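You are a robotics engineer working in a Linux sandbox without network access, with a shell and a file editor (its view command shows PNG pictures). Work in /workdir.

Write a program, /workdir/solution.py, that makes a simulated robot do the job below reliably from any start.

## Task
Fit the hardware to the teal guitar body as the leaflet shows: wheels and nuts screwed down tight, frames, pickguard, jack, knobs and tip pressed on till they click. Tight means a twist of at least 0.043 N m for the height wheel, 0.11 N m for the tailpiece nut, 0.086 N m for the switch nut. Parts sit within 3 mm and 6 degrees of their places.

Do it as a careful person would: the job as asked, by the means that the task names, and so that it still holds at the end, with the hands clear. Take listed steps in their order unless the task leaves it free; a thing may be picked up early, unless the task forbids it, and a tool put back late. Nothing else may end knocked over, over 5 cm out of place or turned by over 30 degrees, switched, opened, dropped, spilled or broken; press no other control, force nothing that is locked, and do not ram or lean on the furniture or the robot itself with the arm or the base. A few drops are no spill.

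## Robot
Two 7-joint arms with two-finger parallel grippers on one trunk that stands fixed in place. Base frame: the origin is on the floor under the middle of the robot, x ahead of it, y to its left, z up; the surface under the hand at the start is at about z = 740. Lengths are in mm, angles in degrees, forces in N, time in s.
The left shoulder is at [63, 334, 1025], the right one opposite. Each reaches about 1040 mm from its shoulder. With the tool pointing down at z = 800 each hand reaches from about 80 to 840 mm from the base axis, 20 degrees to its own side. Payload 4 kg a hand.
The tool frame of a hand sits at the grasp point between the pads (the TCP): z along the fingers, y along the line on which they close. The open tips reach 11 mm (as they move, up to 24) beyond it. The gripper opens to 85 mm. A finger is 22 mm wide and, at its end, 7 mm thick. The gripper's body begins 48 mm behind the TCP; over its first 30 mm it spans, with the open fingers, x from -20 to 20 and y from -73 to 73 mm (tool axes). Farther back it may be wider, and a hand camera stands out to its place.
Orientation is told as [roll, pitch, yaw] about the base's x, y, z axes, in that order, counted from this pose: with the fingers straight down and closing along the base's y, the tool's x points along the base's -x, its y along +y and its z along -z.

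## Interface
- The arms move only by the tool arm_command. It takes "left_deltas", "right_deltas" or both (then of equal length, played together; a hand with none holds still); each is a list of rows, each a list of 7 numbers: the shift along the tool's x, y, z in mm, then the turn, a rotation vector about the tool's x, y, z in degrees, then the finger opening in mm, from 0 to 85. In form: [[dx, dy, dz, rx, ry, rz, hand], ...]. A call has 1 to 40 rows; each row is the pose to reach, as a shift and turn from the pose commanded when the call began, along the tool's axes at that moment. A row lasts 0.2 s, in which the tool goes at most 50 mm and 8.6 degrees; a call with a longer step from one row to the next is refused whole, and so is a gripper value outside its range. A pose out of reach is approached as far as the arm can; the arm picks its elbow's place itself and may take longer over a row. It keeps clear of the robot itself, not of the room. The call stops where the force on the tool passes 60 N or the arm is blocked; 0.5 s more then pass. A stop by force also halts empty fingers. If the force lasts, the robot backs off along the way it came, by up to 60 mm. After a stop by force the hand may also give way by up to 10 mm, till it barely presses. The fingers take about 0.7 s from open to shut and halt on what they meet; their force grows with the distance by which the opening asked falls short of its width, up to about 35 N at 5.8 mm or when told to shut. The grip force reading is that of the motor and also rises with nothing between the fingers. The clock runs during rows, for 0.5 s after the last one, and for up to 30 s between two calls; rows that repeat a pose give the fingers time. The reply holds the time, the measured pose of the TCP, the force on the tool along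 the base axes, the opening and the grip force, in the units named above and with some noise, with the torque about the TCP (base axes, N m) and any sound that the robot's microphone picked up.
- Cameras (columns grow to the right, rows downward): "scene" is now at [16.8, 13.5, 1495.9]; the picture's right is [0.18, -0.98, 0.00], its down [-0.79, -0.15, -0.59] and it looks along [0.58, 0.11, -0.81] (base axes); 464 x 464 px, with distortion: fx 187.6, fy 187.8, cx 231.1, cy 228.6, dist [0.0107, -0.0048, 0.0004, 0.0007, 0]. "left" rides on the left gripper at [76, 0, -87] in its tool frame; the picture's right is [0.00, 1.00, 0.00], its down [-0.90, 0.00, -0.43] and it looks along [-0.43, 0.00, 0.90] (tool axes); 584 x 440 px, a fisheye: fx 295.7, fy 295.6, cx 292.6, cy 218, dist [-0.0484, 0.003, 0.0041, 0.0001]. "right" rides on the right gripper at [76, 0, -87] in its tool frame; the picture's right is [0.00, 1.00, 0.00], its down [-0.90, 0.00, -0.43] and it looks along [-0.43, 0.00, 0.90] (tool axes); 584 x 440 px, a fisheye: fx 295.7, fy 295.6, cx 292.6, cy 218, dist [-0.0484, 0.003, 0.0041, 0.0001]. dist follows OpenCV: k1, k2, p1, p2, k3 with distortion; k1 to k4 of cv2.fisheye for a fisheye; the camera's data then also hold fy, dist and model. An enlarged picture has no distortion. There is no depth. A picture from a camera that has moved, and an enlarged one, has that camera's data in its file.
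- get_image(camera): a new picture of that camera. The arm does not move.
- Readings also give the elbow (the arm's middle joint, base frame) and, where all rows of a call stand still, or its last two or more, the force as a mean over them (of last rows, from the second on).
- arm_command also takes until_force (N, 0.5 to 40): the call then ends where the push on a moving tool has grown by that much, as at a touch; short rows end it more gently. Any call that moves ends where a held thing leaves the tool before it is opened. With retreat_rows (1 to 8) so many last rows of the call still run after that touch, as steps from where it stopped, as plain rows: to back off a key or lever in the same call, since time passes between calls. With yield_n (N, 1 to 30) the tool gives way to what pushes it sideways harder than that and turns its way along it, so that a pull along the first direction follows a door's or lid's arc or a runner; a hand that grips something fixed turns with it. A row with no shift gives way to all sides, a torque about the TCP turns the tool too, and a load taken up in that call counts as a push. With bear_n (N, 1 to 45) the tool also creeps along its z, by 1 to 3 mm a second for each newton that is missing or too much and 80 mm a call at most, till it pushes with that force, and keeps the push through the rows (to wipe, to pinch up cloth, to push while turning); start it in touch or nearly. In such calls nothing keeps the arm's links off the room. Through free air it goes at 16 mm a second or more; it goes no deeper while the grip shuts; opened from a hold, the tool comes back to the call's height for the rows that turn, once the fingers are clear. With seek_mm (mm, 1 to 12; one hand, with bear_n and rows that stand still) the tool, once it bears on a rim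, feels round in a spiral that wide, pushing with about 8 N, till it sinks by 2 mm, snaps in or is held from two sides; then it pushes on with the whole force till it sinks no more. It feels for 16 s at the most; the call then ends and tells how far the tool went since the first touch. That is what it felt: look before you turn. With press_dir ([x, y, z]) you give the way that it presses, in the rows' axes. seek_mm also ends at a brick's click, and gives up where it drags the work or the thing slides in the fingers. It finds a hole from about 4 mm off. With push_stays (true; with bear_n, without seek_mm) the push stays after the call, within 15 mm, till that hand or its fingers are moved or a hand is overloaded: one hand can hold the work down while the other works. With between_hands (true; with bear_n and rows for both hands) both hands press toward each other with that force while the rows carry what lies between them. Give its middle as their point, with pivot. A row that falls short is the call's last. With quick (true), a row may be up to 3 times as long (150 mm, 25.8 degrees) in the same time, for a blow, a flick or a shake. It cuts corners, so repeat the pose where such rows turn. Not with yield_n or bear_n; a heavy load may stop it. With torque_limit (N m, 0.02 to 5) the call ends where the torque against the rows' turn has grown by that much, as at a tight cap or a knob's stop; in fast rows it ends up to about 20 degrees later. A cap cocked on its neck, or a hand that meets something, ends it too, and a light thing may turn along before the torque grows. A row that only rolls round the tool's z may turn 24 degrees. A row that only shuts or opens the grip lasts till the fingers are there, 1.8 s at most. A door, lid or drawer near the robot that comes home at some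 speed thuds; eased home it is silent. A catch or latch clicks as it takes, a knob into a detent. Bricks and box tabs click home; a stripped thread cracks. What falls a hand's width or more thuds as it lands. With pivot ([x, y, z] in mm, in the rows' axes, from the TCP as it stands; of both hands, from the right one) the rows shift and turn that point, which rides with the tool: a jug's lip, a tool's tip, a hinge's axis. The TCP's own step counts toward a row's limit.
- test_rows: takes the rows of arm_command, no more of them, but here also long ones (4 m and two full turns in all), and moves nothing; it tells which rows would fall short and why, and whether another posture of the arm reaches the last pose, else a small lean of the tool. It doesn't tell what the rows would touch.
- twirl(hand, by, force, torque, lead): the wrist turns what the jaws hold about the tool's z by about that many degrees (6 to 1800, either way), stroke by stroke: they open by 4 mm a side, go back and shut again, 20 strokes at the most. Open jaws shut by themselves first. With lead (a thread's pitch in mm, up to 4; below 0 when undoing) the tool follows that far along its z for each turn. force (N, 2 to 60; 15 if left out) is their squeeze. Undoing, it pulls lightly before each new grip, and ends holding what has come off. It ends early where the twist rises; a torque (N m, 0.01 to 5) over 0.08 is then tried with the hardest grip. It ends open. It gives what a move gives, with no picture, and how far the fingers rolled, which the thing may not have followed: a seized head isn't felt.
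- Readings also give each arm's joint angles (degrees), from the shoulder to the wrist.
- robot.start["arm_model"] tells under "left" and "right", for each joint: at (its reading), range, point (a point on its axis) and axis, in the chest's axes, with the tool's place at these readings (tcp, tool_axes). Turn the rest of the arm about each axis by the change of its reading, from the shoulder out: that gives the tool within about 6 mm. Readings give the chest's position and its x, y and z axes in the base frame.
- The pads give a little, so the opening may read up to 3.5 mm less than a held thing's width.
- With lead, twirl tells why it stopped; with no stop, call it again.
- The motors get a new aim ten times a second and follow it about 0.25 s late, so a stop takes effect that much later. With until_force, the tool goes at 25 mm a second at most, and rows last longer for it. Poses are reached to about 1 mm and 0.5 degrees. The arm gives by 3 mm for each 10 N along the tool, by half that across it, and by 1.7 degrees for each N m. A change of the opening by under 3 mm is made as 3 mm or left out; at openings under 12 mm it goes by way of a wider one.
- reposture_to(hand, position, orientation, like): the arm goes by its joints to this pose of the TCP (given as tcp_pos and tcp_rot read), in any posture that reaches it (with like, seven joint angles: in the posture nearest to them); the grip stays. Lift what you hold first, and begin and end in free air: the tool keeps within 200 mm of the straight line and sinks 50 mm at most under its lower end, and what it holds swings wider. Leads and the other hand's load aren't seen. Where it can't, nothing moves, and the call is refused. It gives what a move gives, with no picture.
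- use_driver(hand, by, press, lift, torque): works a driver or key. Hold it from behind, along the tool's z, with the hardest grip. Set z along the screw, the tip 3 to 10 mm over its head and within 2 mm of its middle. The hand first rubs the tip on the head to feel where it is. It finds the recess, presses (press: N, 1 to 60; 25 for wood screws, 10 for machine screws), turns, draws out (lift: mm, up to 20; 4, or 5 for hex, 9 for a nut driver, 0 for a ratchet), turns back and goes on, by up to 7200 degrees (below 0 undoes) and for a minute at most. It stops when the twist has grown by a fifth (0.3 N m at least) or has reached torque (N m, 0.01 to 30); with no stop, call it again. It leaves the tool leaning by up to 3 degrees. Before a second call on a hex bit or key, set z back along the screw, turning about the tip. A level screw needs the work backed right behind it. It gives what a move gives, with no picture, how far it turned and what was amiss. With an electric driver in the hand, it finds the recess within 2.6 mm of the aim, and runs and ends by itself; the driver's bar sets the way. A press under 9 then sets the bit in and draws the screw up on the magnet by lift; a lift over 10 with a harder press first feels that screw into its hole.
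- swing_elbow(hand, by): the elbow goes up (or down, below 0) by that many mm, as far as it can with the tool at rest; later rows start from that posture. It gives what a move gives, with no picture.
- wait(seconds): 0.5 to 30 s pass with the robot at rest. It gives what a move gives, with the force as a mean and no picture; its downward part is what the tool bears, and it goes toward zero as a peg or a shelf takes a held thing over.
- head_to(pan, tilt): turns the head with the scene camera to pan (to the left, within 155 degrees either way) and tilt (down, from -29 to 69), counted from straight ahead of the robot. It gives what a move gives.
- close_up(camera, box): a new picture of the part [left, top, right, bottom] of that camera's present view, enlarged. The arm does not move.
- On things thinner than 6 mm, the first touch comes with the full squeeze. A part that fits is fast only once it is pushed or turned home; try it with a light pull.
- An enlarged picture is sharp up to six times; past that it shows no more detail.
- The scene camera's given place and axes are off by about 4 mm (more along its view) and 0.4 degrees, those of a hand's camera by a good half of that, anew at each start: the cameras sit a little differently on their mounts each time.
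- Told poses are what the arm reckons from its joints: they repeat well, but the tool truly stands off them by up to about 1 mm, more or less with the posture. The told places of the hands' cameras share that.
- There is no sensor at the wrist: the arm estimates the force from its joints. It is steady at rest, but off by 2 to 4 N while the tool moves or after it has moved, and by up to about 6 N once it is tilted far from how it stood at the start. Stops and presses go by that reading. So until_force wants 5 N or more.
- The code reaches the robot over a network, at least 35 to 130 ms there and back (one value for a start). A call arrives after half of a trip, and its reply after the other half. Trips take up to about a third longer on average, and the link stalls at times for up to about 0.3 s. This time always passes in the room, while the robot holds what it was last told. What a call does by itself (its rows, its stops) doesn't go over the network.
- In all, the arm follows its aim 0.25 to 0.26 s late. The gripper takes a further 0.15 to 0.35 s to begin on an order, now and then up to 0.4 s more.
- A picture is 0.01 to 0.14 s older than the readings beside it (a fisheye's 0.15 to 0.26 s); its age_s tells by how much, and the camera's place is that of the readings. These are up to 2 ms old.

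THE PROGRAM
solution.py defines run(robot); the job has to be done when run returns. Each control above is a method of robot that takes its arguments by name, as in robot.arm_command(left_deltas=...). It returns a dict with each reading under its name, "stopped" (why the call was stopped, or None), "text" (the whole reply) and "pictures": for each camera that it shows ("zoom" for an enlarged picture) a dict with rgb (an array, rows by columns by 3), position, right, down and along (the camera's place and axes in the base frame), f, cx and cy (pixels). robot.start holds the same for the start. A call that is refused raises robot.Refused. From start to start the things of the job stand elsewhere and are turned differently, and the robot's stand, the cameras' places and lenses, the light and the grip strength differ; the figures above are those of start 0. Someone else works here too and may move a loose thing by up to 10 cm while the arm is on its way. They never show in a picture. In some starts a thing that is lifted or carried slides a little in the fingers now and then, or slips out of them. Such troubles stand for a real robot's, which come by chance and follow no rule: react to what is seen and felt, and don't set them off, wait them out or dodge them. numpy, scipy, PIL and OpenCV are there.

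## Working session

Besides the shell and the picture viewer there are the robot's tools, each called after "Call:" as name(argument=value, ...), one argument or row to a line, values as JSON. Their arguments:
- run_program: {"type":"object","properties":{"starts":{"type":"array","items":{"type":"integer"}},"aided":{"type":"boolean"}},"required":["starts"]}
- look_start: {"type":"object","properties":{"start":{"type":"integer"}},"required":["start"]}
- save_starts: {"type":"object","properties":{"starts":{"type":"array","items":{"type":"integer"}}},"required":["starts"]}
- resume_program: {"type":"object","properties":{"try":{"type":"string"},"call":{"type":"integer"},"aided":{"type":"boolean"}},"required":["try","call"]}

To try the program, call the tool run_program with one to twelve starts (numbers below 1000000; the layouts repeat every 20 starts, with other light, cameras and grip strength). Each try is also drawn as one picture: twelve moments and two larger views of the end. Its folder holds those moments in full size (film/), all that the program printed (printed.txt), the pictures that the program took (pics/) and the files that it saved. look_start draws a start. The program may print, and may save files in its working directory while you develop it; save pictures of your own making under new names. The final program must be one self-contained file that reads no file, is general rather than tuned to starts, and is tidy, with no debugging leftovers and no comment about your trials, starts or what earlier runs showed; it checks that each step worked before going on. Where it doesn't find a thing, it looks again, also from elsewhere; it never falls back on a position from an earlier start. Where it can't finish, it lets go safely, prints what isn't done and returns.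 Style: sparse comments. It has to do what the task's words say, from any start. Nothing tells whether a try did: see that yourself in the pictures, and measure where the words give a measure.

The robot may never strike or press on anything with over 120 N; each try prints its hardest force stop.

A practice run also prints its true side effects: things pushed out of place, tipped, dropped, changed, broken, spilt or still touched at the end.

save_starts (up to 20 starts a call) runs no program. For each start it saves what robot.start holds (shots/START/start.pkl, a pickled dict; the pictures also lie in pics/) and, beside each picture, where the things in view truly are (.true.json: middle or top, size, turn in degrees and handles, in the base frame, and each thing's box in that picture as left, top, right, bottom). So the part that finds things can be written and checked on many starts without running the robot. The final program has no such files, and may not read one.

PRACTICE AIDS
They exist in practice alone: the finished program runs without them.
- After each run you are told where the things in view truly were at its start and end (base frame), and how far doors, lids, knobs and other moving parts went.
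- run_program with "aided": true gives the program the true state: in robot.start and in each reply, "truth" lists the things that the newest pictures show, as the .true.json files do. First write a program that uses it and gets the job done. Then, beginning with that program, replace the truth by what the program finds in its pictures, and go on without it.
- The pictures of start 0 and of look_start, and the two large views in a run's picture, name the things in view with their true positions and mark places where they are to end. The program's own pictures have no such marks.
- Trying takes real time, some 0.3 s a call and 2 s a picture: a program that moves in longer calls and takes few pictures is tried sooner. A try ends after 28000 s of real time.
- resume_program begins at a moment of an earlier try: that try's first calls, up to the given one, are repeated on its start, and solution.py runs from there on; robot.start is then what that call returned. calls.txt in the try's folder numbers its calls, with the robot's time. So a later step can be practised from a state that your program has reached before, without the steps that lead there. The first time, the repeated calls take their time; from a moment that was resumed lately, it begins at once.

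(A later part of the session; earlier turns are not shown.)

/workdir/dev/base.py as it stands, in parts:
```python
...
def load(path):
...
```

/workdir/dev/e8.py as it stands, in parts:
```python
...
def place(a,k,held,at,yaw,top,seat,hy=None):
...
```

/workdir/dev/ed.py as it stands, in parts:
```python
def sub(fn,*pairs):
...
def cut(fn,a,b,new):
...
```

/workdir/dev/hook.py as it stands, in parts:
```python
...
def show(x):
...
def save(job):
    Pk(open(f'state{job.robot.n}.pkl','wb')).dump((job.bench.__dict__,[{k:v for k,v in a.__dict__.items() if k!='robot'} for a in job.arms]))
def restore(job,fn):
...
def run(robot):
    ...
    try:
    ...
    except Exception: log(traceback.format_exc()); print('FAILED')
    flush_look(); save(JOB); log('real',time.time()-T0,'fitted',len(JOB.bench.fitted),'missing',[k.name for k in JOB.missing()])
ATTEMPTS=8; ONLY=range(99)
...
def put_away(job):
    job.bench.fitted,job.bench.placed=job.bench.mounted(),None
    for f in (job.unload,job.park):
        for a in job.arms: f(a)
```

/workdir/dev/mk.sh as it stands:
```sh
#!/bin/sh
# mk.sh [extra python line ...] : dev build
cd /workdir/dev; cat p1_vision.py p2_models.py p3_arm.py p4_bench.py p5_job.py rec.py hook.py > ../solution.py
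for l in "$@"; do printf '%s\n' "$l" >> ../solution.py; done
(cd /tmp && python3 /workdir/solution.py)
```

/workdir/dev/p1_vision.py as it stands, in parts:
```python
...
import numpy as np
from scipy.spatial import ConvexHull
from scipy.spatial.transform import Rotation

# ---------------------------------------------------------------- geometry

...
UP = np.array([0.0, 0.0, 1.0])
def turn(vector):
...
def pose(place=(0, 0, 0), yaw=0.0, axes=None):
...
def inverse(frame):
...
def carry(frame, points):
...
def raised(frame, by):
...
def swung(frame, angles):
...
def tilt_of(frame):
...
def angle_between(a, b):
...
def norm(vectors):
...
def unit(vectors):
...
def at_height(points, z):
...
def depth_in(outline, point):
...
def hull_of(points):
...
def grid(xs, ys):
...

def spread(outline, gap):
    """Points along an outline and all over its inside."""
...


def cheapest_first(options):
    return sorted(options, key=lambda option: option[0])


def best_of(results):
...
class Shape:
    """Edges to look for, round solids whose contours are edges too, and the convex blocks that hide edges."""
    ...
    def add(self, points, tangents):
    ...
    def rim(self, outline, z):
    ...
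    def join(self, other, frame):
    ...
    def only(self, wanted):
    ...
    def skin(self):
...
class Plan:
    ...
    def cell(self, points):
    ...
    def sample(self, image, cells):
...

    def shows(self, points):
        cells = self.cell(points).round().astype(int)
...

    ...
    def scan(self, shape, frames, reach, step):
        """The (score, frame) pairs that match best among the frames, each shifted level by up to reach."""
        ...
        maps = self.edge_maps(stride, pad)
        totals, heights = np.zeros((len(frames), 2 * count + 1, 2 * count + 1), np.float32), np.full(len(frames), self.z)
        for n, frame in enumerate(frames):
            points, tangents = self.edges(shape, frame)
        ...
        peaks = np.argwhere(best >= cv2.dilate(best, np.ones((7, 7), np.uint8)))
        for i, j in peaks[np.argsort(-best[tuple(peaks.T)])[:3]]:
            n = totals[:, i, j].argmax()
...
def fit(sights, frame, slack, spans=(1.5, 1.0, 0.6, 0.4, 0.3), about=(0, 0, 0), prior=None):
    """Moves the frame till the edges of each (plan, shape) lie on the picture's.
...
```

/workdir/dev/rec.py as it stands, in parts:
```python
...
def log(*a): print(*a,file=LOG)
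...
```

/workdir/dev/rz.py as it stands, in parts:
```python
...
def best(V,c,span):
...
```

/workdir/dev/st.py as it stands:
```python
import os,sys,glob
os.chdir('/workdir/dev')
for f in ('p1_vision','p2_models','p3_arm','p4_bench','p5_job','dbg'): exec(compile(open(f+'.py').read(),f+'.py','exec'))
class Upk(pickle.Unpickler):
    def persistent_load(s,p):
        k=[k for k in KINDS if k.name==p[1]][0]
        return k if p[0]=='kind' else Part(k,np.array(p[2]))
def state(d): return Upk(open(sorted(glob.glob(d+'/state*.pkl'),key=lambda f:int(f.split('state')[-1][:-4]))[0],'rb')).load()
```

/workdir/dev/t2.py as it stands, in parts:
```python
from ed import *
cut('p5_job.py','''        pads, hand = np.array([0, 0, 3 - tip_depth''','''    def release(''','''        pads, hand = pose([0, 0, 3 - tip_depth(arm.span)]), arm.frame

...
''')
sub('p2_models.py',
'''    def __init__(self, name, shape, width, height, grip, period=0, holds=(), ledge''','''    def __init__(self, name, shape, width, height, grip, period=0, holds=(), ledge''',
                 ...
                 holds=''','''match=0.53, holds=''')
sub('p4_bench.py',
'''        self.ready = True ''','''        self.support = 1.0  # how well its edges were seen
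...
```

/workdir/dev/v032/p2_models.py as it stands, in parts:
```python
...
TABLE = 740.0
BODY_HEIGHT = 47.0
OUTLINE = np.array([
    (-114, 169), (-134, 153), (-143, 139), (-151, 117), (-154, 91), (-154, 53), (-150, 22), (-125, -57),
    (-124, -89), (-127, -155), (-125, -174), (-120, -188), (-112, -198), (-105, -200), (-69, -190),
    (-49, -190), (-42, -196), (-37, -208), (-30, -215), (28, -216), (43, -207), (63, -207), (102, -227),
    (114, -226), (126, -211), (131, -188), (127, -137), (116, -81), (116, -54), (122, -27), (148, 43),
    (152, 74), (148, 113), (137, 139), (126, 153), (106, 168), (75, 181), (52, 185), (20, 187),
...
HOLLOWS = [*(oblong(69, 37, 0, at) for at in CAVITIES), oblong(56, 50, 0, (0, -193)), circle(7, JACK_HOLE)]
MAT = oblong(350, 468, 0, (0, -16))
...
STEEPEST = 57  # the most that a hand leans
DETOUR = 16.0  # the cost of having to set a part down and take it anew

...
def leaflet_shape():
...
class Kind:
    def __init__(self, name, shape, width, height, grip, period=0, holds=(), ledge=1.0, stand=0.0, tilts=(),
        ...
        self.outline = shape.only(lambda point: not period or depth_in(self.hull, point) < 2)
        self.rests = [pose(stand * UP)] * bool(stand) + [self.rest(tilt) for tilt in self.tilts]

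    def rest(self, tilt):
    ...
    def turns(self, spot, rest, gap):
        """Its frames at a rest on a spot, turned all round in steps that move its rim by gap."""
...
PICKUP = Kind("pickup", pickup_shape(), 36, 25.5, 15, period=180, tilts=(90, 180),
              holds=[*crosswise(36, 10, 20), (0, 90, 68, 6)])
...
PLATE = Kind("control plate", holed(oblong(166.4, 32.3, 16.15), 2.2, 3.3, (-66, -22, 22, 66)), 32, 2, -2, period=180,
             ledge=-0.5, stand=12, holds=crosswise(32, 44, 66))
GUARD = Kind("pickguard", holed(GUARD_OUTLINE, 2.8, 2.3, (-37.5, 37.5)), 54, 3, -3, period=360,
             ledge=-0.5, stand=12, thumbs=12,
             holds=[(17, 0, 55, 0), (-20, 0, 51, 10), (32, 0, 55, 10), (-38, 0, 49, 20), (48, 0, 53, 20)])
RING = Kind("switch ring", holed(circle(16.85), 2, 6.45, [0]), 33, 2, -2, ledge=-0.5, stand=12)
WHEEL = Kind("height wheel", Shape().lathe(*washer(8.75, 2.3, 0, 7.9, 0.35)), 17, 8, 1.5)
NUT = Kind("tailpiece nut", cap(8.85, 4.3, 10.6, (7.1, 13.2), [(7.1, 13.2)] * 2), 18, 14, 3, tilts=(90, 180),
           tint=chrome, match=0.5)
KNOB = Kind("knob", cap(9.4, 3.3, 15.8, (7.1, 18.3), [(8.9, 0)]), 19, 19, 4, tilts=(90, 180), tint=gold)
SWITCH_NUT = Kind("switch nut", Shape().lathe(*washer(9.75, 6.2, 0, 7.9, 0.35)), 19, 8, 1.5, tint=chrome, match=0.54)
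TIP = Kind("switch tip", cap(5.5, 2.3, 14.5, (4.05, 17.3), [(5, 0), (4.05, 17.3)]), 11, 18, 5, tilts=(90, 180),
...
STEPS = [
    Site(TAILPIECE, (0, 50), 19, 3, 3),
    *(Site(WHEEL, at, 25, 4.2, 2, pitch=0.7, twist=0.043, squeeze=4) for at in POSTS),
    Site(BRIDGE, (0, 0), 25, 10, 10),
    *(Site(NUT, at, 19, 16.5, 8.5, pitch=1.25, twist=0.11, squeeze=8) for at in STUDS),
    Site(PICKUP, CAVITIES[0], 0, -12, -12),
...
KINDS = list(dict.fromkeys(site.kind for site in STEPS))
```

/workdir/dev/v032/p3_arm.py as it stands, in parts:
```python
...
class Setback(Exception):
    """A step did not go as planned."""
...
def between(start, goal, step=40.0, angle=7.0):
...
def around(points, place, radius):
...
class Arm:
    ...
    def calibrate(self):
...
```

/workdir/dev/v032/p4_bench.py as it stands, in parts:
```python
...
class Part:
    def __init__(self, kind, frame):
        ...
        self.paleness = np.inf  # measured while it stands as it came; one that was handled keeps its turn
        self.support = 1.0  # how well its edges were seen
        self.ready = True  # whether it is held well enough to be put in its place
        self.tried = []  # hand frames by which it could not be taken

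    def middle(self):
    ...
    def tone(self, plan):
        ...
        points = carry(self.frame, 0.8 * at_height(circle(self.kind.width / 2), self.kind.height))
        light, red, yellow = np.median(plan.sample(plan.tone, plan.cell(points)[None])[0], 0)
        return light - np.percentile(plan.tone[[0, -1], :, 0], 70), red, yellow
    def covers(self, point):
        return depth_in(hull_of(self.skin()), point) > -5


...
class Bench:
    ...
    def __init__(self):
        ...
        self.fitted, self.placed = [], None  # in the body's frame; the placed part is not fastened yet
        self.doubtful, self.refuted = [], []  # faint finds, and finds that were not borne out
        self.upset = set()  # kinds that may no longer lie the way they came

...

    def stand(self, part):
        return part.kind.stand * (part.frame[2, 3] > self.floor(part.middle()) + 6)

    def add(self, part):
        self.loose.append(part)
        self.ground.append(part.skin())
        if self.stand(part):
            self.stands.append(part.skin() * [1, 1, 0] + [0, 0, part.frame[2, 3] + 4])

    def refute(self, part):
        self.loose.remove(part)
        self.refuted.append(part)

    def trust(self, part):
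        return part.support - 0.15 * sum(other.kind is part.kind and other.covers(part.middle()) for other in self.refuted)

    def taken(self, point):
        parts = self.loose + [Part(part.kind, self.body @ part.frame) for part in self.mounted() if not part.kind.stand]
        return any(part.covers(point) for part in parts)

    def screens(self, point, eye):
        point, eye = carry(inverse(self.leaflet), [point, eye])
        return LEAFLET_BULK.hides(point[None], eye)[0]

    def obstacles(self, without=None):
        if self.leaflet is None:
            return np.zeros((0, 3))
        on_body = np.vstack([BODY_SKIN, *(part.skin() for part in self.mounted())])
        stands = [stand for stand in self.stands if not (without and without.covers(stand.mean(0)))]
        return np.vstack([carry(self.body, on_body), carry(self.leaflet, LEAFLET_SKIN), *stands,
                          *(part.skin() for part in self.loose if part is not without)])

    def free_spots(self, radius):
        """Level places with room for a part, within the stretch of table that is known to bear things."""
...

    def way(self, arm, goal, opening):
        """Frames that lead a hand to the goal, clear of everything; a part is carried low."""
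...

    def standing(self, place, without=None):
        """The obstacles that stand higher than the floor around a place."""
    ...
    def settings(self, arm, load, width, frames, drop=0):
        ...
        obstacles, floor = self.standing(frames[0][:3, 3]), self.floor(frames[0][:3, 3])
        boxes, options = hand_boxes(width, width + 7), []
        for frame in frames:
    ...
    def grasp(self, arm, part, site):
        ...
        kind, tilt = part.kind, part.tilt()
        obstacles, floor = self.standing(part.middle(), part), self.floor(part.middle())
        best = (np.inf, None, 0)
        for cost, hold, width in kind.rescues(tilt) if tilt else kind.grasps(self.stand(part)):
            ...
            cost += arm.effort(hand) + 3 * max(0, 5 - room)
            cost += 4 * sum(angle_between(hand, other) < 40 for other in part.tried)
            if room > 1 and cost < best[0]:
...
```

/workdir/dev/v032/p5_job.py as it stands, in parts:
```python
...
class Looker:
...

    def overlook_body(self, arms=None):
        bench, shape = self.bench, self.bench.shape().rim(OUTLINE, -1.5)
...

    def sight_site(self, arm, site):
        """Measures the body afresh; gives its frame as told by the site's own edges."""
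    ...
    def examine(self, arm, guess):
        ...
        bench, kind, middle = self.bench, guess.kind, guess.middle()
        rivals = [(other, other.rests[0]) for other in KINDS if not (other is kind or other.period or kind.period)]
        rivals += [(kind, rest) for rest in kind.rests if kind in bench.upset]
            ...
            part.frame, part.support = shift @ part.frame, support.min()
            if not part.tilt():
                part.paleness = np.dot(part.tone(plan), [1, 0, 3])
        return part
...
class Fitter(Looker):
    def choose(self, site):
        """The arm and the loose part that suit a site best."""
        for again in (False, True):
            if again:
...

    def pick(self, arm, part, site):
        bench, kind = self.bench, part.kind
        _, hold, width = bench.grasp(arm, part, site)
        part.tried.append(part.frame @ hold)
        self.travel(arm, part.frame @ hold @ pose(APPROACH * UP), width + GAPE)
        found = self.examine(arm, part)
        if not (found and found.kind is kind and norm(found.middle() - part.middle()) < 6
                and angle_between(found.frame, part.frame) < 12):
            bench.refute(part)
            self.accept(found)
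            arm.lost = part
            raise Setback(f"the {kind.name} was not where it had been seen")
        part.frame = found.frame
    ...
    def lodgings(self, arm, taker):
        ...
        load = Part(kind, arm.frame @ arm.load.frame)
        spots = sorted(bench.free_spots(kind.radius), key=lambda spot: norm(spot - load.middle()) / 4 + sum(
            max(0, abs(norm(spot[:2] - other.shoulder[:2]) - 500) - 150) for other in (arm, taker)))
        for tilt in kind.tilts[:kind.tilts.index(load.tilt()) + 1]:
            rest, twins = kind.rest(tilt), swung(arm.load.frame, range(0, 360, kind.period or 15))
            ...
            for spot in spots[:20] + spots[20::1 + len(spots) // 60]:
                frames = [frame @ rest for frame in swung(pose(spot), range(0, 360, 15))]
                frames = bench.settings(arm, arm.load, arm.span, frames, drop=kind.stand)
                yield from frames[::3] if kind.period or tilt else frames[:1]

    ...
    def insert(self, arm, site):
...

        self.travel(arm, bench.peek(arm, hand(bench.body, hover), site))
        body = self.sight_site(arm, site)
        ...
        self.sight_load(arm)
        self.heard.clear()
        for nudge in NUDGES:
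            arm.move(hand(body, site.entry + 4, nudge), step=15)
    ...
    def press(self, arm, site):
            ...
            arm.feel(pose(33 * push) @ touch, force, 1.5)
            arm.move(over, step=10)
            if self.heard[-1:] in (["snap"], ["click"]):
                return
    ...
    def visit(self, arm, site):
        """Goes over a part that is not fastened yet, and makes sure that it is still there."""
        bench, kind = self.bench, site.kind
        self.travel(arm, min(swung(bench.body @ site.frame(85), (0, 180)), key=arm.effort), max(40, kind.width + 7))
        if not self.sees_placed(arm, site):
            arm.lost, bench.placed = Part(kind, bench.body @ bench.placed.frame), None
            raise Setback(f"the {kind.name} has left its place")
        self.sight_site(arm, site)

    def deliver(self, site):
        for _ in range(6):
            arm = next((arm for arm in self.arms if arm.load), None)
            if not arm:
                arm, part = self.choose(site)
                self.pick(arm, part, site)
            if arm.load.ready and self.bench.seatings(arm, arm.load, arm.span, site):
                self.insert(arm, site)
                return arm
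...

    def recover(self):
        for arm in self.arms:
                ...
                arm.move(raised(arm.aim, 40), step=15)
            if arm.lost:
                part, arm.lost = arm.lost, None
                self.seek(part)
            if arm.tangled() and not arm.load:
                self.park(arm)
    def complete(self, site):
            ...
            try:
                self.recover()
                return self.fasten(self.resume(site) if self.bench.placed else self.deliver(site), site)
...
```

View /workdir/pics/t.png

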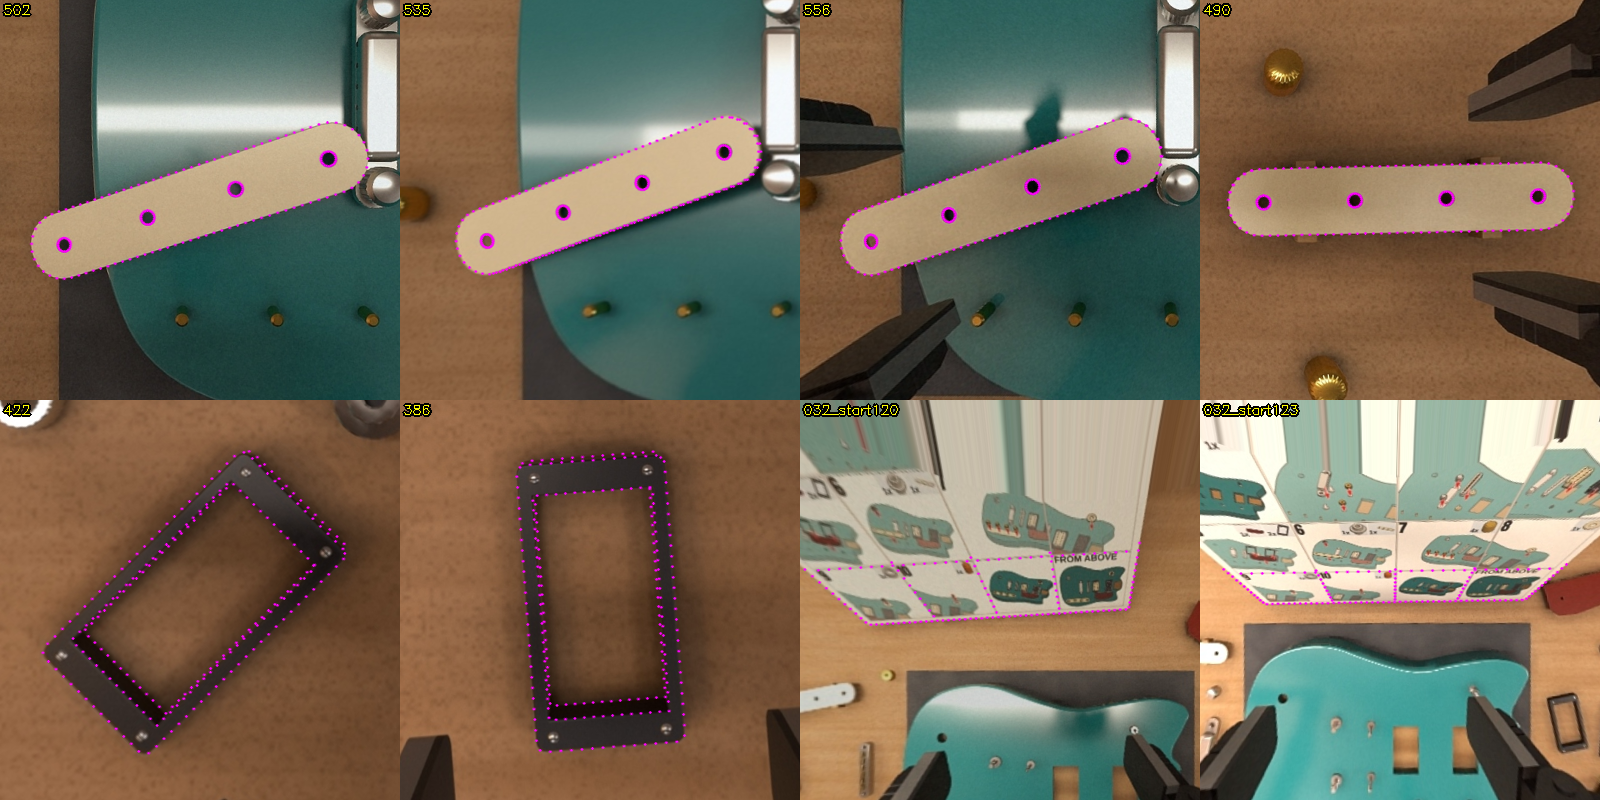

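```bash
cd /workdir/dev; python3 - <<'E'
exec(open('ed.py').read())
sub('p1_vision.py',"np.argsort(-best[tuple(peaks.T)])[:3]","np.argsort(-best[tuple(peaks.T)])[:8]",
"""        totals, heights = np.zeros((len(frames), 2 * count + 1, 2 * count + 1), np.float32), np.full(len(frames), self.z)
""","""        totals = np.zeros((len(frames), 2 * count + 1, 2 * count + 1), np.float32)
        heights = np.full(len(frames), self.z)
""",
"""    def shows(self, points):""","""    def tones(self, points):
        return self.sample(self.tone, self.cell(points)[None])[0]

    def shows(self, points):""")
sub('p2_models.py',
"""        self.rests = [pose(stand * UP)] * bool(stand) + [self.rest(tilt) for tilt in self.tilts]
""","""        self.large = self.radius > 15  # large enough to show its height and slant in one picture
        self.rests = [pose(z * UP) for z in (stand, 12 - stand)[:1 + self.large]] + list(map(self.rest, tilts))
""",
"""17, 8, 1.5)
NUT""","""17, 8, 1.5, tilts=(90,))
NUT""",
"19, 8, 1.5, tint=chrome, match=0.54)","19, 8, 1.5, tilts=(90,),\n                  tint=chrome, match=0.54)",
"DETOUR = 16.0","SURE = 0.52  # the trust in a find from which on the search for it ends\nDETOUR = 16.0")
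sub('p4_bench.py',
"        self.support = 1.0  # how well its edges were seen\n","        self.trust = 1.0  # how clearly it was seen\n",
"np.median(plan.sample(plan.tone, plan.cell(points)[None])[0], 0)","np.median(plan.tones(points), 0)",
"""        return depth_in(hull_of(self.skin()), point) > -5
""","""        return depth_in(hull_of(self.skin()), point) > -3

    def distance(self, frame):
        \"\"\"How far its farthest point is from where it would be at the frame.\"\"\"
        twins = swung(frame, range(0, 360, self.kind.period or 3))
        return min(norm(carry(twin, self.kind.skin) - self.skin()).max() for twin in twins)

    def perched(self, plan):
        \"\"\"The (score, part) that matches best nearby at any height and slant, as when it lies on other things.\"\"\"
        part, kind = self, self.kind
        moves = np.array(list(itertools.product((0, -1, 1), repeat=4))) * [10, 14, *np.divide((500, 200), kind.radius)]
        for size in (1, 1, 0.5, 0.5, 0.25, 0.25):
            middle = part.middle()
            frames = [pose(middle + rise * unit(plan.eye - middle), axes=turn(part.frame[:3, :3] @ angles))
                      @ pose(-middle) @ part.frame for rise, *angles in size * moves]
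            score, frame = plan.scan(kind.shape, frames, 8 * size, max(0.5 + kind.radius / 150, 2.4 * size))[0]
            part = Part(kind, frame)
        return score, part
""",
"""        self.doubtful, self.refuted = [], []  # faint finds, and finds that were not borne out
""","""        self.refuted = []  # finds that were not borne out
        self.before, self.after = [], None  # the head's views at the start, at the last pick and after a loss
""")
cut('p4_bench.py',"    def add(self, part):","    def screens(",'''    def add(self, part):
        self.loose.append(part)
        if part.kind not in self.upset and part.trust > 0.45:
            self.ground.append(part.skin())
            if self.stand(part):
                self.stands.append(part.skin() + 2 * UP)

    def refute(self, part):
        self.loose.remove(part)
        self.refuted.append(part)

    def novelty(self, part):
        """The share of a supposed part that was not there before the last loss."""
        points, on_body = part.skin(), self.floor(part.middle()) > TABLE + 9
        return min((norm(view.tones(points) - (self.after or view).tones(points)) > 0.12).mean()
                   for view in self.before[:1 + on_body]) * (part.kind in self.upset)

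    def credit(self, part):
        refuted = sum(other.kind is part.kind and other.covers(part.middle()) for other in self.refuted)
        return 0.2 * self.novelty(part) - 0.12 * refuted

    def taken(self, part):
        """Whether something else that is known accounts for a supposed part."""
        others = [other for other in self.loose if other.kind is not part.kind]
        others += [Part(other.kind, self.body @ other.frame) for other in self.mounted()]
        return self.novelty(part) < 0.4 and any(other.covers(part.middle()) for other in others)

''')
sub('p4_bench.py',"""    def stand(self, part):
""","""    def level(self, place):
        \"\"\"The height at which a small thing lies there: on the floor or on a flat part.\"\"\"
        tops = [carry(self.body, part.skin())[:, 2].max() for part in self.fitted
                if part.kind in (PICKUP, GUARD, PLATE, RING) and depth_on(self.body, hull_of(part.skin()), place) > -2]
        return max(tops, default=self.floor(place))

    def stand(self, part):
""",
"if not (without and without.covers(stand.mean(0)))]","if not (without and any(map(without.covers, stand[::9])))]")
cut('p4_bench.py',"    def free_spots(","    def way(",'''    def bounds(self):
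        """Points on all that ends the free and level ground, and the places that are known to bear things."""
        known, obstacles = hull_of(np.vstack([carry(self.mat, at_height(MAT, 0)), *self.ground])), self.obstacles()
        lines = [(pose(), known), (self.mat, MAT), *((self.body, outline) for outline in (OUTLINE, *HOLLOWS))]
        points = [carry(frame, at_height(border(outline, 4), 0)) for frame, outline in lines]
        points.append(obstacles[abs(obstacles[:, 2] - self.body[2, 3]) > 1])
        places = [place for place in spread(known, 12) if all(depth_on(self.body, pit, place) < 0 for pit in HOLLOWS)]
        return KDTree(np.vstack(points)[:, :2]), np.array(places)

''')
sub('p1_vision.py',"import ConvexHull","import ConvexHull, KDTree")
cut('p1_vision.py',"def spread(","def cheapest_first",'''def border(outline, gap):
    sides = zip(outline, np.roll(outline, -1, 0))
    return np.vstack([np.linspace(a, b, int(norm(b - a) / gap) + 1, False) for a, b in sides])


def spread(outline, gap):
    """Points along an outline and all over its inside."""
    inner = grid(*map(np.arange, outline.min(0), outline.max(0), (gap, gap)))
    return np.vstack([border(outline, gap), inner[[depth_in(outline, point) > 0 for point in inner]]])


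''')
cut('p4_bench.py',"    def standing(","        boxes, options = hand_boxes",'''    def standing(self, place, floor, without=None):
        """The obstacles that stand higher than the floor around a place."""
        obstacles = around(self.obstacles(without), place, 300)
        return obstacles[obstacles[:, 2] > floor + 1.5]

    def settings(self, arm, load, width, frames, drop=0):
        """Those of the frames at which the arm can set its load down, the easiest first."""
        floor = self.floor(frames[0][:3, 3])
        obstacles = self.standing(frames[0][:3, 3], floor)
''')
sub('p4_bench.py',"""        obstacles, floor = self.standing(part.middle(), part), self.floor(part.middle())
""","""        floor = (self.floor if kind.large else self.level)(part.middle())
        obstacles = self.standing(part.middle(), floor, part)
""",
"cost += 4 * sum(angle_between(hand, other) < 40 for other in part.tried)","cost += 8 * sum(angle_between(hand, other) + 3 * norm((hand - other)[:3, 3]) < 40 for other in self.tried)",
"        self.tried = []  # hand frames by which it could not be taken\n","",
"        self.refuted = []  # finds that were not borne out\n","        self.refuted, self.tried = [], []  # finds that were not borne out, and hand frames that failed to grip\n")
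cut('p5_job.py',"    def overlook_body(","    def sight_site(",'''    def remeasure(self, shape, frame, height, arms=None):
        """The frame of a large thing as a hand sees it from above, or None."""
        arm = self.overlook(frame[:3, 3], height, arms)
        if arm:
            plan = arm.look(frame[:3, 3], 330, 0.9, zoom=False)
            score, guess = plan.scan(shape, swung(frame, range(-30, 31)), 105, 2.7)[0]
            if score > 0.35:
                return fit([(plan, shape)], guess, [5, 5, 0, 0, 0, 3], (3, 2, 1.5, 1.5))[0]

    def overlook_body(self, arms=None):
        body = self.remeasure(self.bench.shape().rim(OUTLINE, -1.5), self.bench.body, 270, arms)
        if body is None:
            raise Setback("the guitar body was lost from sight")
        self.bench.body = body

    def glance(self):
        return self.head_plan(carry(self.bench.mat, [60, 0, -BODY_HEIGHT]), (330, 640), 2)

''')
cut('p5_job.py',"        rivals = [(other, other.rests[0])","# ------",'''        upset, floor = kind in bench.upset, (bench.floor if kind.large else bench.level)(middle)
        rivals = [(other, other.rests[0]) for other in KINDS if not (other is kind or other.period or kind.period)]
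        rivals += [(kind, rest) for rest in kind.rests if upset]
        distance = norm(carry(arm.frame, arm.mount[:3, 3]) - middle)
        plan = arm.look(middle, 1.1 * max(kind.radius, RING.radius) + 12, max(kind.grain, distance / 1800))
        yaw = np.degrees(np.arctan2(guess.frame[1, 0], guess.frame[0, 0]))
        sways = np.arange(-3, 4) * 60 / kind.radius if kind.period or guess.tilt() else [0]
        options = [(kind, [frame @ pose(-middle) @ guess.frame for frame in swung(pose(middle), sways)])]
        for rival, rest in rivals:
            spot = plan.spot(plan.cell(middle), floor + Part(rival, rest).middle()[2])
            options.append((rival, rival.turns(pose([*spot[:2], floor], yaw), rest, 1.2)))
        found = []
        for n, (rival, frames) in enumerate(options):
            score, frame = plan.scan(rival.shape, frames, 8, 0.5 + rival.radius / 150)[0]
            part = Part(rival, frame)
            slack = [3, 3, 0.1, 0, 0, 3 * bool(kind.period or part.tilt())]
            found.append((score + 0.02 * (n == 0 and guess in bench.loose and not kind.large), part, slack))
        if upset and kind.large:
            score, part = best_of(entry for entry in found if entry[1].kind is kind)[1].perched(plan)
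            found[0] = (score - 0.03, part, [3] * 6)
        for score, part, slack in cheapest_first(found)[::-1]:
            least = part.kind.match - 0.05 * bool(part.tilt()) - 0.13 * (upset and guess in bench.loose)
            score += 0.1 * bench.novelty(part)
            if score > least and part.kind.tint(*part.tone(plan)) and plan.shows(part.middle()[None]).all():
                shape = Shape().join(part.kind.shape, part.frame)
                shift, support = fit([(plan, shape)], pose(), slack, about=part.middle())
                part.frame = shift @ part.frame
                part.trust = np.mean([score, support.mean(), support.min()]) + bench.credit(part)
                if not upset:
                    part.paleness = np.dot(part.tone(plan), [1, 0, 3])
                return part

    def lack(self, kind, trust=SURE):
        """How many parts of a kind are not accounted for."""
        parts = self.bench.loose + self.bench.mounted() + [arm.load for arm in self.arms if arm.load]
        return sum(site.kind is kind for site in STEPS) - sum(part.kind is kind and part.trust > trust for part in parts)

    def accept(self, part):
        """Notes a find. Of two on one spot, and of more than the kit has, the least trusted one is dropped."""
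        bench = self.bench
        if part and not bench.taken(part):
            fellows = [other for other in bench.loose if other.kind is part.kind]
            twins = [other for other in fellows if other.covers(part.middle())]
            bench.add(part)
            if twins or self.lack(part.kind, -np.inf) < 0:
                bench.loose.remove(min([part, *(twins or fellows)], key=lambda other: other.trust))

    def hints(self, plan, kind, tiles):
        """Yields (score, part) for the likeliest places of a kind in a wide view."""
        bench, upset = self.bench, kind in self.bench.upset
        for tile, rest in itertools.product(tiles, kind.rests if upset else kind.rests[:1]):
            floors = [bench.floor(tile + shift) for shift in grid((-50, 0, 50), (-50, 0, 50))]
            for level in (TABLE, TABLE + BODY_HEIGHT)[:1 + upset]:
                if any(abs(floor - level) < 9 for floor in floors):
                    for score, frame in plan.scan(kind.outline, kind.turns(pose([*tile, level]), rest, 3.8), 50, 1.6):
                        middle = Part(kind, frame).middle()
                        rise = bench.floor(middle) - level
                        if score > 0.22 and abs(rise) < 9 and not bench.screens(middle, plan.eye):
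                            part = Part(kind, raised(frame, rise))
                            yield score + bench.credit(part), part

    def scout(self, arm, middle, half, kinds, least):
        """Looks a stretch of the bench over for parts of these kinds."""
        bench = self.bench
        plan = arm.look(middle, np.add(half, 90), 0.8, zoom=False)
        plan.blockers = []
        tiles = middle[:2] + grid(*(np.arange(50 - size, size, 100) for size in half))
        for kind in sorted(filter(self.lack, kinds), key=lambda kind: -kind.radius):
            met, patience = [part for part in bench.loose if part.kind is kind and part.trust > SURE], 2
            patience += 3 * (kind in bench.upset)
            for score, hint in cheapest_first(self.hints(plan, kind, tiles))[::-1]:
                if score < least or not (patience and self.lack(kind)):
                    break
                if not bench.taken(hint) and not any(other.covers(hint.middle()) for other in met):
                    part = self.examine(arm, hint)
                    self.accept(part)
                    met.append(hint)
                    patience -= part not in bench.loose

    def sweep(self, kinds, least):
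        shift = next(self.shifts)
        for x, y in ((-85, -400), (215, -400), (215, 0), (-85, 0), (-85, 400), (215, 400)):
            middle = carry(self.bench.mat, [x + shift[0], y + shift[1], -BODY_HEIGHT])
            arm = any(map(self.lack, kinds)) and self.overlook(middle, 380)
            if arm:
                self.scout(arm, middle, (150, 200), kinds, least)

    def seek(self, lost, site):
        """Looks for a part round the place where it last was; it may have fallen right into its own."""
        bench, kind, middle = self.bench, lost.kind, np.array([*lost.middle()[:2], TABLE])
        for arm in self.arms:
            self.park(arm)
        bench.after = self.glance()
        self.overlook_body()
        placed = Part(kind, bench.body @ site.frame(site.caught))
        arm = self.overlook(middle, 300)
        if arm:
            if bench.novelty(placed) > 0.3 and norm(placed.middle() - middle) < 130:
                self.accept(self.examine(arm, placed))
            self.scout(arm, middle, (150, 150), [kind], 0.33)
        for part in bench.loose:
            if part.kind is kind and part.distance(placed.frame) < 3.5:
                bench.loose.remove(part)
                bench.placed = Part(kind, site.frame(site.caught))

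    def survey(self):
        bench = self.bench
        for arm in self.arms[::-1]:
            self.park(arm)
        self.find_body()
        self.find_leaflet()
        bench.mat = bench.body
        bench.before = [self.glance()]
        for arm in self.arms[::-1]:
            for x, y in ((0, 330), (-60, 260), (0, 100), (80, 380)):
                if self.overlook(carry(bench.body, [x, y * arm.sign, 0]), 280, [arm]) and arm.calibrate():
                    break
        leaflet = self.remeasure(leaflet_shape().only(lambda point: point[2] < 100), bench.leaflet, 380)
        bench.leaflet = bench.leaflet if leaflet is None else leaflet
        self.overlook_body()
        bench.mat = bench.body
        self.sweep(KINDS, 0.5)
        self.sweep([kind for kind in KINDS if self.lack(kind, 0.36)], 0.33)


''')
E
```

```text
(no output)
```

```bash
cd /workdir/dev; python3 - <<'E'
exec(open('ed.py').read())
cut('p4_bench.py',"        others = [other for other in self.loose if other.kind is not","    def screens(",'''        middle, others = part.middle(), [other for other in self.loose if other.kind is not part.kind]
        others += [Part(other.kind, self.body @ other.frame) for other in self.mounted()]
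        if self.novelty(part) < 0.4:
            return any(other.covers(middle) for other in others)
        return any(norm(other.middle() - middle) + 2 * abs(other.kind.radius - part.kind.radius) < 15 for other in others)

''')
sub('p5_job.py',"                if not upset:\n                    part.paleness","                if not part.tilt():\n                    part.paleness",
"if self.lack(kind, 0.36)], 0.33)\n","if self.lack(kind, 0.36)], 0.33)\n        for part in bench.loose:\n            part.trust += 0.2\n",
"""        for part in bench.loose:
            if part.kind is kind and part.distance(placed.frame) < 3.5:
""","""        for part in [part for part in bench.loose if part.kind is kind]:
            if min(part.distance(bench.body @ site.frame(height)) for height in (site.caught, site.seat)) < 3.5:
""")
cut('p5_job.py',"        for again in (False, True):","    def pick(",'''        bench, kind = self.bench, site.kind
        self.sweep([kind], 0.33)
        parts = [part for part in bench.loose if part.kind is kind]
        if kind is PICKUP:  # the cream one comes first
            parts = [] if self.lack(kind, -np.inf) else [max(parts, key=lambda part: part.paleness)]
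        options = [(bench.grasp(arm, part, site)[0] + norm(arm.frame[:3, 3] - part.middle()) / 150
                    - bench.floor(part.middle()), arm, part) for part in parts for arm in self.arms]
        for cost, arm, part in cheapest_first(options):
            if cost < np.inf:
                return arm, part
        for part in parts:
            bench.refute(part)
        raise Setback(f"no hand can get at the {kind.name}" if parts else f"the {kind.name} was not found")

''')
sub('p5_job.py','''"""The arm and the loose part that suit a site best."""''','''"""The arm and the loose part that suit a site best; one that fell on the body goes first."""''',
"part.tried.append(","bench.tried.append(",
"""        found = self.examine(arm, part)
        if not (found and found.kind is kind and norm(found.middle() - part.middle()) < 6
                and angle_between(found.frame, part.frame) < 12):
            bench.refute(part)
            self.accept(found)
            arm.lost = part
""","""        if bench.floor(part.middle()) < TABLE + 9:
            bench.before[1:] = [self.glance()]
        found = self.examine(arm, part)
        if not (found and found.kind is kind and norm(found.middle() - part.middle()) < 6
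                and angle_between(found.frame, part.frame) < 12):
            bench.refute(part)
            self.accept(found)
            arm.lost = part if self.lack(kind) else None
""",
"        bench.loose.remove(part)\n        held =","        bench.loose.remove(part)\n        bench.tried.clear()\n        held =",
"""        spots = sorted(bench.free_spots(kind.radius), key=lambda spot: norm(spot - load.middle()) / 4 + sum(
            max(0, abs(norm(spot[:2] - other.shoulder[:2]) - 500) - 150) for other in (arm, taker)))
""","""        bounds, spots = bench.bounds()
        spots = spots[bounds.query(spots)[0] > min(kind.radius, 30) + 12]
        spots = sorted(spots, key=lambda spot: norm(spot - load.middle()[:2]) / 4 + sum(
            max(0, abs(norm(spot - other.shoulder[:2]) - 500) - 150) for other in (arm, taker)))
""",
"""                frames = [frame @ rest for frame in swung(pose(spot), range(0, 360, 15))]
                frames = bench.settings(arm, arm.load, arm.span, frames, drop=kind.stand)
""","""                frames = [frame @ rest for frame in swung(pose([*spot, bench.floor(spot)]), range(0, 360, 15))]
                frames = [frame for frame in frames if bounds.query(carry(frame, kind.skin)[:, :2])[0].min() > 10]
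                frames = frames and bench.settings(arm, arm.load, arm.span, frames, drop=kind.stand)
""",
"        self.heard.clear()\n        for nudge","        for nudge",
"        self.travel(arm, bench.peek(","        self.heard.clear()\n        self.travel(arm, bench.peek(",
"            arm.move(over, step=10)\n","            arm.send(between(arm.aim, over, 10) + [over])\n",
"    def recover(self):","    def recover(self, site):","self.recover()","self.recover(site)",
"""            if arm.lost:
                part, arm.lost = arm.lost, None
                self.seek(part)
""","""            if arm.lost:
                self.seek(arm.lost, site)
                arm.lost = None
""")
sub('hook.py',"log('real',time.time()-T0,'fitted',len(JOB.bench.fitted),'missing',[k.name for k in JOB.missing()])","log('real',time.time()-T0,'fitted',len(JOB.bench.fitted),'missing',[k.name for k in KINDS if JOB.lack(k)])",
"dump((job.bench.__dict__,","dump(({k:v for k,v in job.bench.__dict__.items() if k not in('before','after')},",
"""f"tone {np.array(r.tone(CUR['plan']))}\"""","""f"tone {np.array(r.tone(CUR['plan']))} trust {r.trust:.2f} nov {self.bench.novelty(r):.2f} slant {tilt_of(r.frame):.0f}\"""",
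"    for f in (job.unload,job.park):","    for a in job.arms: a.lost=None\n    for f in (job.unload,job.park):")
E
cat fake.py | head -60
```

```text
# kinematic stand-in for planner tests: python3 fake.py layouts...
exec(open('/workdir/dev/st.py').read())
import traceback,time
T=pickle.load(open('truth0.pkl','rb')); Bs=pickle.load(open('bodies.pkl','rb'))
class Fake:
    Refused=KeyError
    def __init__(s,n):
        s.start=pickle.load(open(f'../shots/{n%20}/start.pkl','rb')); s.r=dict(s.start); s.t=0
    def arm_command(s,until_force=None,quick=False,**k):
        (key,rows),=k.items(); h=key.split('_')[0]; arm=[a for a in J.arms if a.side==h][0]
        f0=pose(s.r[h+'_tcp_pos'],axes=Rotation.from_euler('xyz',s.r[h+'_tcp_rot'],degrees=True).as_matrix()); last=f0
        assert len(rows)<=40; bad=0
        for r in rows:
            f=f0@pose(FLIP@r[:3],axes=turn(FLIP@r[3:6])); d=inverse(last)@f; last=f
            assert norm(d[:3,3])<=50*(1+2*quick) and norm(turn_of(d))<=8.6*(1+2*quick),(d[:3,3],turn_of(d))
            assert arm.stretch(f)<732,arm.stretch(f)
            w=carry(f,[0,0,310])-arm.shoulder; st=norm(w); sl=np.arcsin(w[2]/st)-np.arccos(np.clip((st**2+314**2-421**2)/(628*st),-1,1))
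            fa,ab=(np.r_[np.cos(a)*unit(w[:2]),np.sin(a)]@f[:3,:3] for a in (sl,sl+np.pi/2)); q6,q7=np.degrees([np.arccos(-fa[2]),np.arctan2(fa[1],-fa[0])])
            if s.t>12 and (abs(q7)>168 or not 15<q6<116 or ab[2]<-.3*norm(fa[:2]) or st<245): bad=f'   BAD q6 {q6:.0f} q7 {q7:.0f} ab {ab[2]:.2f} st {st:.0f} tilt {tilt_of(f):.0f}'
        if bad: print(bad,[x.name for x in traceback.extract_stack()][-7:-3])
        s.t+=len(rows)*.2+.6
        s.r.update({h+'_tcp_pos':f[:3,3],h+'_tcp_rot':Rotation.from_matrix(f[:3,:3]).as_euler('xyz',degrees=True),h+'_gripper_width':max(r[6],s.__dict__.get('w',0)),h+'_moment':[0,0,.3*(r[6]<16)],h+'_joint angles':[0,20,0,0,0,50]+[arm.sign*(180-arm.polar(f)[3])],'text':'heard: snap' if until_force else ''})
        return s.r
Fitter.examine=lambda s,arm,part,*a,**k: part
Fitter.sight_site=lambda s,*a,**k: s.bench.body
Arm.settle=lambda s:0
Fitter.sight_load=lambda s,*a,**k: True
Fitter.sees_placed=lambda *a:True
_pick=Fitter.pick
def pick(s,arm,part,site):
    c,hold,w=s.bench.grasp(arm,part,site)[:3]; s.robot.w=w
    if c>9.5: print(f'   {part.kind.name} {arm.side} dist {norm(part.frame[:2,3]-arm.shoulder[:2]):.0f} cost {c:.0f} tilt {tilt_of(part.frame@hold):.0f} w {w:.0f} along {hold[0,3]:.0f}')
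    _pick(s,arm,part,site)
Fitter.pick=pick
Fitter.survey=lambda s:0
ATTEMPTS=1
def lay(n):
    b=J.bench; d=sorted(d for d in glob.glob('../runs/02[6-9]*')+glob.glob('../runs/03*') if int(d.split('start')[1])%20==n%20)[-1]
    b.__dict__.update(state(d)[0])
def topple(n):
    rng=np.random.default_rng(n)
    for p in J.bench.loose:
        if len(p.kind.tilts)>1:
            old=p.frame; mid=p.middle()[:2]
            for _ in range(20):
                p.frame=pose([*(mid+rng.uniform(-20,20,2)),740],rng.uniform(0,360))@p.kind.rest(p.kind.tilts[1 if rng.random()<.7 else -1])
                if len(around(J.bench.obstacles(p),p.middle(),p.kind.radius+6))==0: break
            else: p.frame=old
_lay=Fitter.lay
def lay_(s,arm,f): print(f'     lay tilt {tilt_of(f):.0f} moved {norm(f[:3,3]-arm.frame[:3,3]):.0f} z {f[2,3]:.0f}'); _lay(s,arm,f)
Fitter.lay=lay_
Fitter.sweep=lambda *a:0
for n in map(int,sys.argv[1:]):
    t=time.time(); R=Fake(n); J=Fitter(R)
    for a in J.arms: J.park(a)
    lay(n)
    if n>=100: topple(n)
    try: J.work()
    except Exception: traceback.print_exc(limit=-3)
    print(n,len(J.bench.fitted),f'sim {R.t:.0f} cpu {time.time()-t:.0f}')
```

```bash
cd /workdir/dev; cat > x6.py <<'E'
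DROPS=[0]; RATE=1/14
_send=Arm.send
def send(self,frames,opening=None,touching=False,**o):
    if self.load and not o and DROPS[0]>0:
        for k,(a,f) in enumerate(zip([self.aim]+frames,frames)):
            if norm(a[:3,3]-f[:3,3])>3 and RNG.random()<RATE:
                DROPS[0]-=1; part,self.load=self.load,None
                fr=(frames+[frames[-1]]*3)[:k+3]
                _send(self,fr,[0]*k+[min(85,self.span+14)]*3)
                self.lost=Part(part.kind,self.frame@part.frame); log('DROP',show(self.lost),'rel',carry(inverse(JOB.bench.body),self.lost.frame[:3,3]).round())
                raise Setback('dropped')
    return _send(self,frames,opening,touching,**o)
Arm.send=send
_glance=Fitter.glance
def glance(self):
    r=_glance(self)
    if [a for a in self.arms if a.lost]: log('  SEEN',[(t['name'],t['centre'],t['tilt'],t['yaw']) for t in NEW if t['name'] in NAMES and 'centre' in t])
    return r
Fitter.glance=glance
_complete=Fitter.complete
def complete(self,site): DROPS[0]=1; return _complete(self,site)
Fitter.complete=complete
for s in STEPS:
    if s.pitch: s.pitch,s.seat=0,s.caught
STEPS[3].caught=STEPS[3].seat=12.2
_MAIN=MAIN
def MAIN(job):
    global RNG
    RNG=np.random.default_rng(int(job.robot.start['pictures']['scene']['rgb'].sum())); _MAIN(job)
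ATTEMPTS=6
E
sed -i 's/^Fitter.sweep=lambda \*a:0/Fitter.sweep=Fitter.glance=lambda *a:0/' fake.py; python3 fake.py 0 7 103 112 2>&1 | grep -v "^   " ; ./mk.sh "$(cat x6.py)" "ONLY=[0,1,6]"
```

```text
Traceback (most recent call last):
  File "p5_job.py", line 510, in complete
  File "p5_job.py", line 467, in deliver
  File "p5_job.py", line 378, in insert
Setback: the tailpiece did not slide into its place
Traceback (most recent call last):
  File "p5_job.py", line 510, in complete
  File "p5_job.py", line 467, in deliver
  File "p5_job.py", line 378, in insert
Setback: the tailpiece did not slide into its place
Traceback (most recent call last):
  File "p5_job.py", line 510, in complete
  File "p5_job.py", line 467, in deliver
  File "p5_job.py", line 378, in insert
Setback: the tailpiece did not slide into its place
Traceback (most recent call last):
  File "p5_job.py", line 510, in complete
  File "p5_job.py", line 467, in deliver
  File "p5_job.py", line 378, in insert
Setback: the tailpiece did not slide into its place
0 0 sim 35 cpu 0
7 0 sim 42 cpu 0
103 0 sim 43 cpu 0
112 0 sim 35 cpu 0
```

Call:
run_program(
  starts=[140],
  aided=true,
)

```text
start 140: the program ran to its end; ended at 332 s after 222 calls; force stops 0; side effects: none; picture: runs/033_start140/film.png
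truly, at the start (base frame, mm): cream pickup middle [462.0, -229.0, 753.0], turned -96.0 degrees; black pickup middle [444.0, -316.0, 753.0], turned -84.0 degrees; guitar bridge middle [613.0, 358.0, 747.0], turned -91.0 degrees; tailpiece middle [621.0, 493.0, 748.0], turned 108.0 degrees; control plate middle [723.0, 450.0, 753.0], turned -79.0 degrees; switch ring middle [721.0, -400.0, 753.0], turned -97.0 degrees; pickup frame middle [642.0, -227.0, 744.0], turned -104.0 degrees; pickup frame middle [647.0, -310.0, 744.0], turned -99.0 degrees; height wheel middle [505.0, 376.0, 744.0], turned 58.0 degrees; tailpiece nut middle [435.0, 623.0, 747.0], turned -80.0 degrees; height wheel middle [765.0, 323.0, 744.0], turned 90.0 degrees; tailpiece nut middle [576.0, 557.0, 747.0], turned -78.0 degrees; gold dome knob middle [441.0, 389.0, 749.0], turned 102.0 degrees; gold dome knob middle [491.0, 487.0, 749.0], turned 94.0 degrees; gold dome knob middle [527.0, 561.0, 749.0], turned 73.0 degrees; gold dome knob middle [541.0, 327.0, 749.0], turned 147.0 degrees
truly, at the end (base frame, mm): cream pickup middle [598.0, 33.0, 788.0], turned -90.0 degrees; black pickup middle [444.0, -316.0, 753.0], turned -84.0 degrees; guitar bridge middle [613.0, 358.0, 747.0], turned -91.0 degrees; tailpiece middle [599.0, 132.0, 798.0], turned 90.0 degrees; control plate middle [723.0, 450.0, 753.0], turned -79.0 degrees; switch ring middle [721.0, -400.0, 753.0], turned -97.0 degrees; pickup frame middle [642.0, -227.0, 744.0], turned -104.0 degrees; pickup frame middle [647.0, -310.0, 744.0], turned -99.0 degrees; height wheel middle [505.0, 376.0, 744.0], turned 58.0 degrees; tailpiece nut middle [435.0, 623.0, 747.0], turned -80.0 degrees; height wheel middle [561.0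, 82.0, 795.0], turned 60.0 degrees; tailpiece nut middle [576.0, 557.0, 747.0], turned -78.0 degrees; gold dome knob middle [441.0, 389.0, 749.0], turned 102.0 degrees; gold dome knob middle [491.0, 487.0, 749.0], turned 94.0 degrees; gold dome knob middle [527.0, 561.0, 749.0], turned 73.0 degrees; gold dome knob middle [541.0, 327.0, 749.0], turned 147.0 degrees
```

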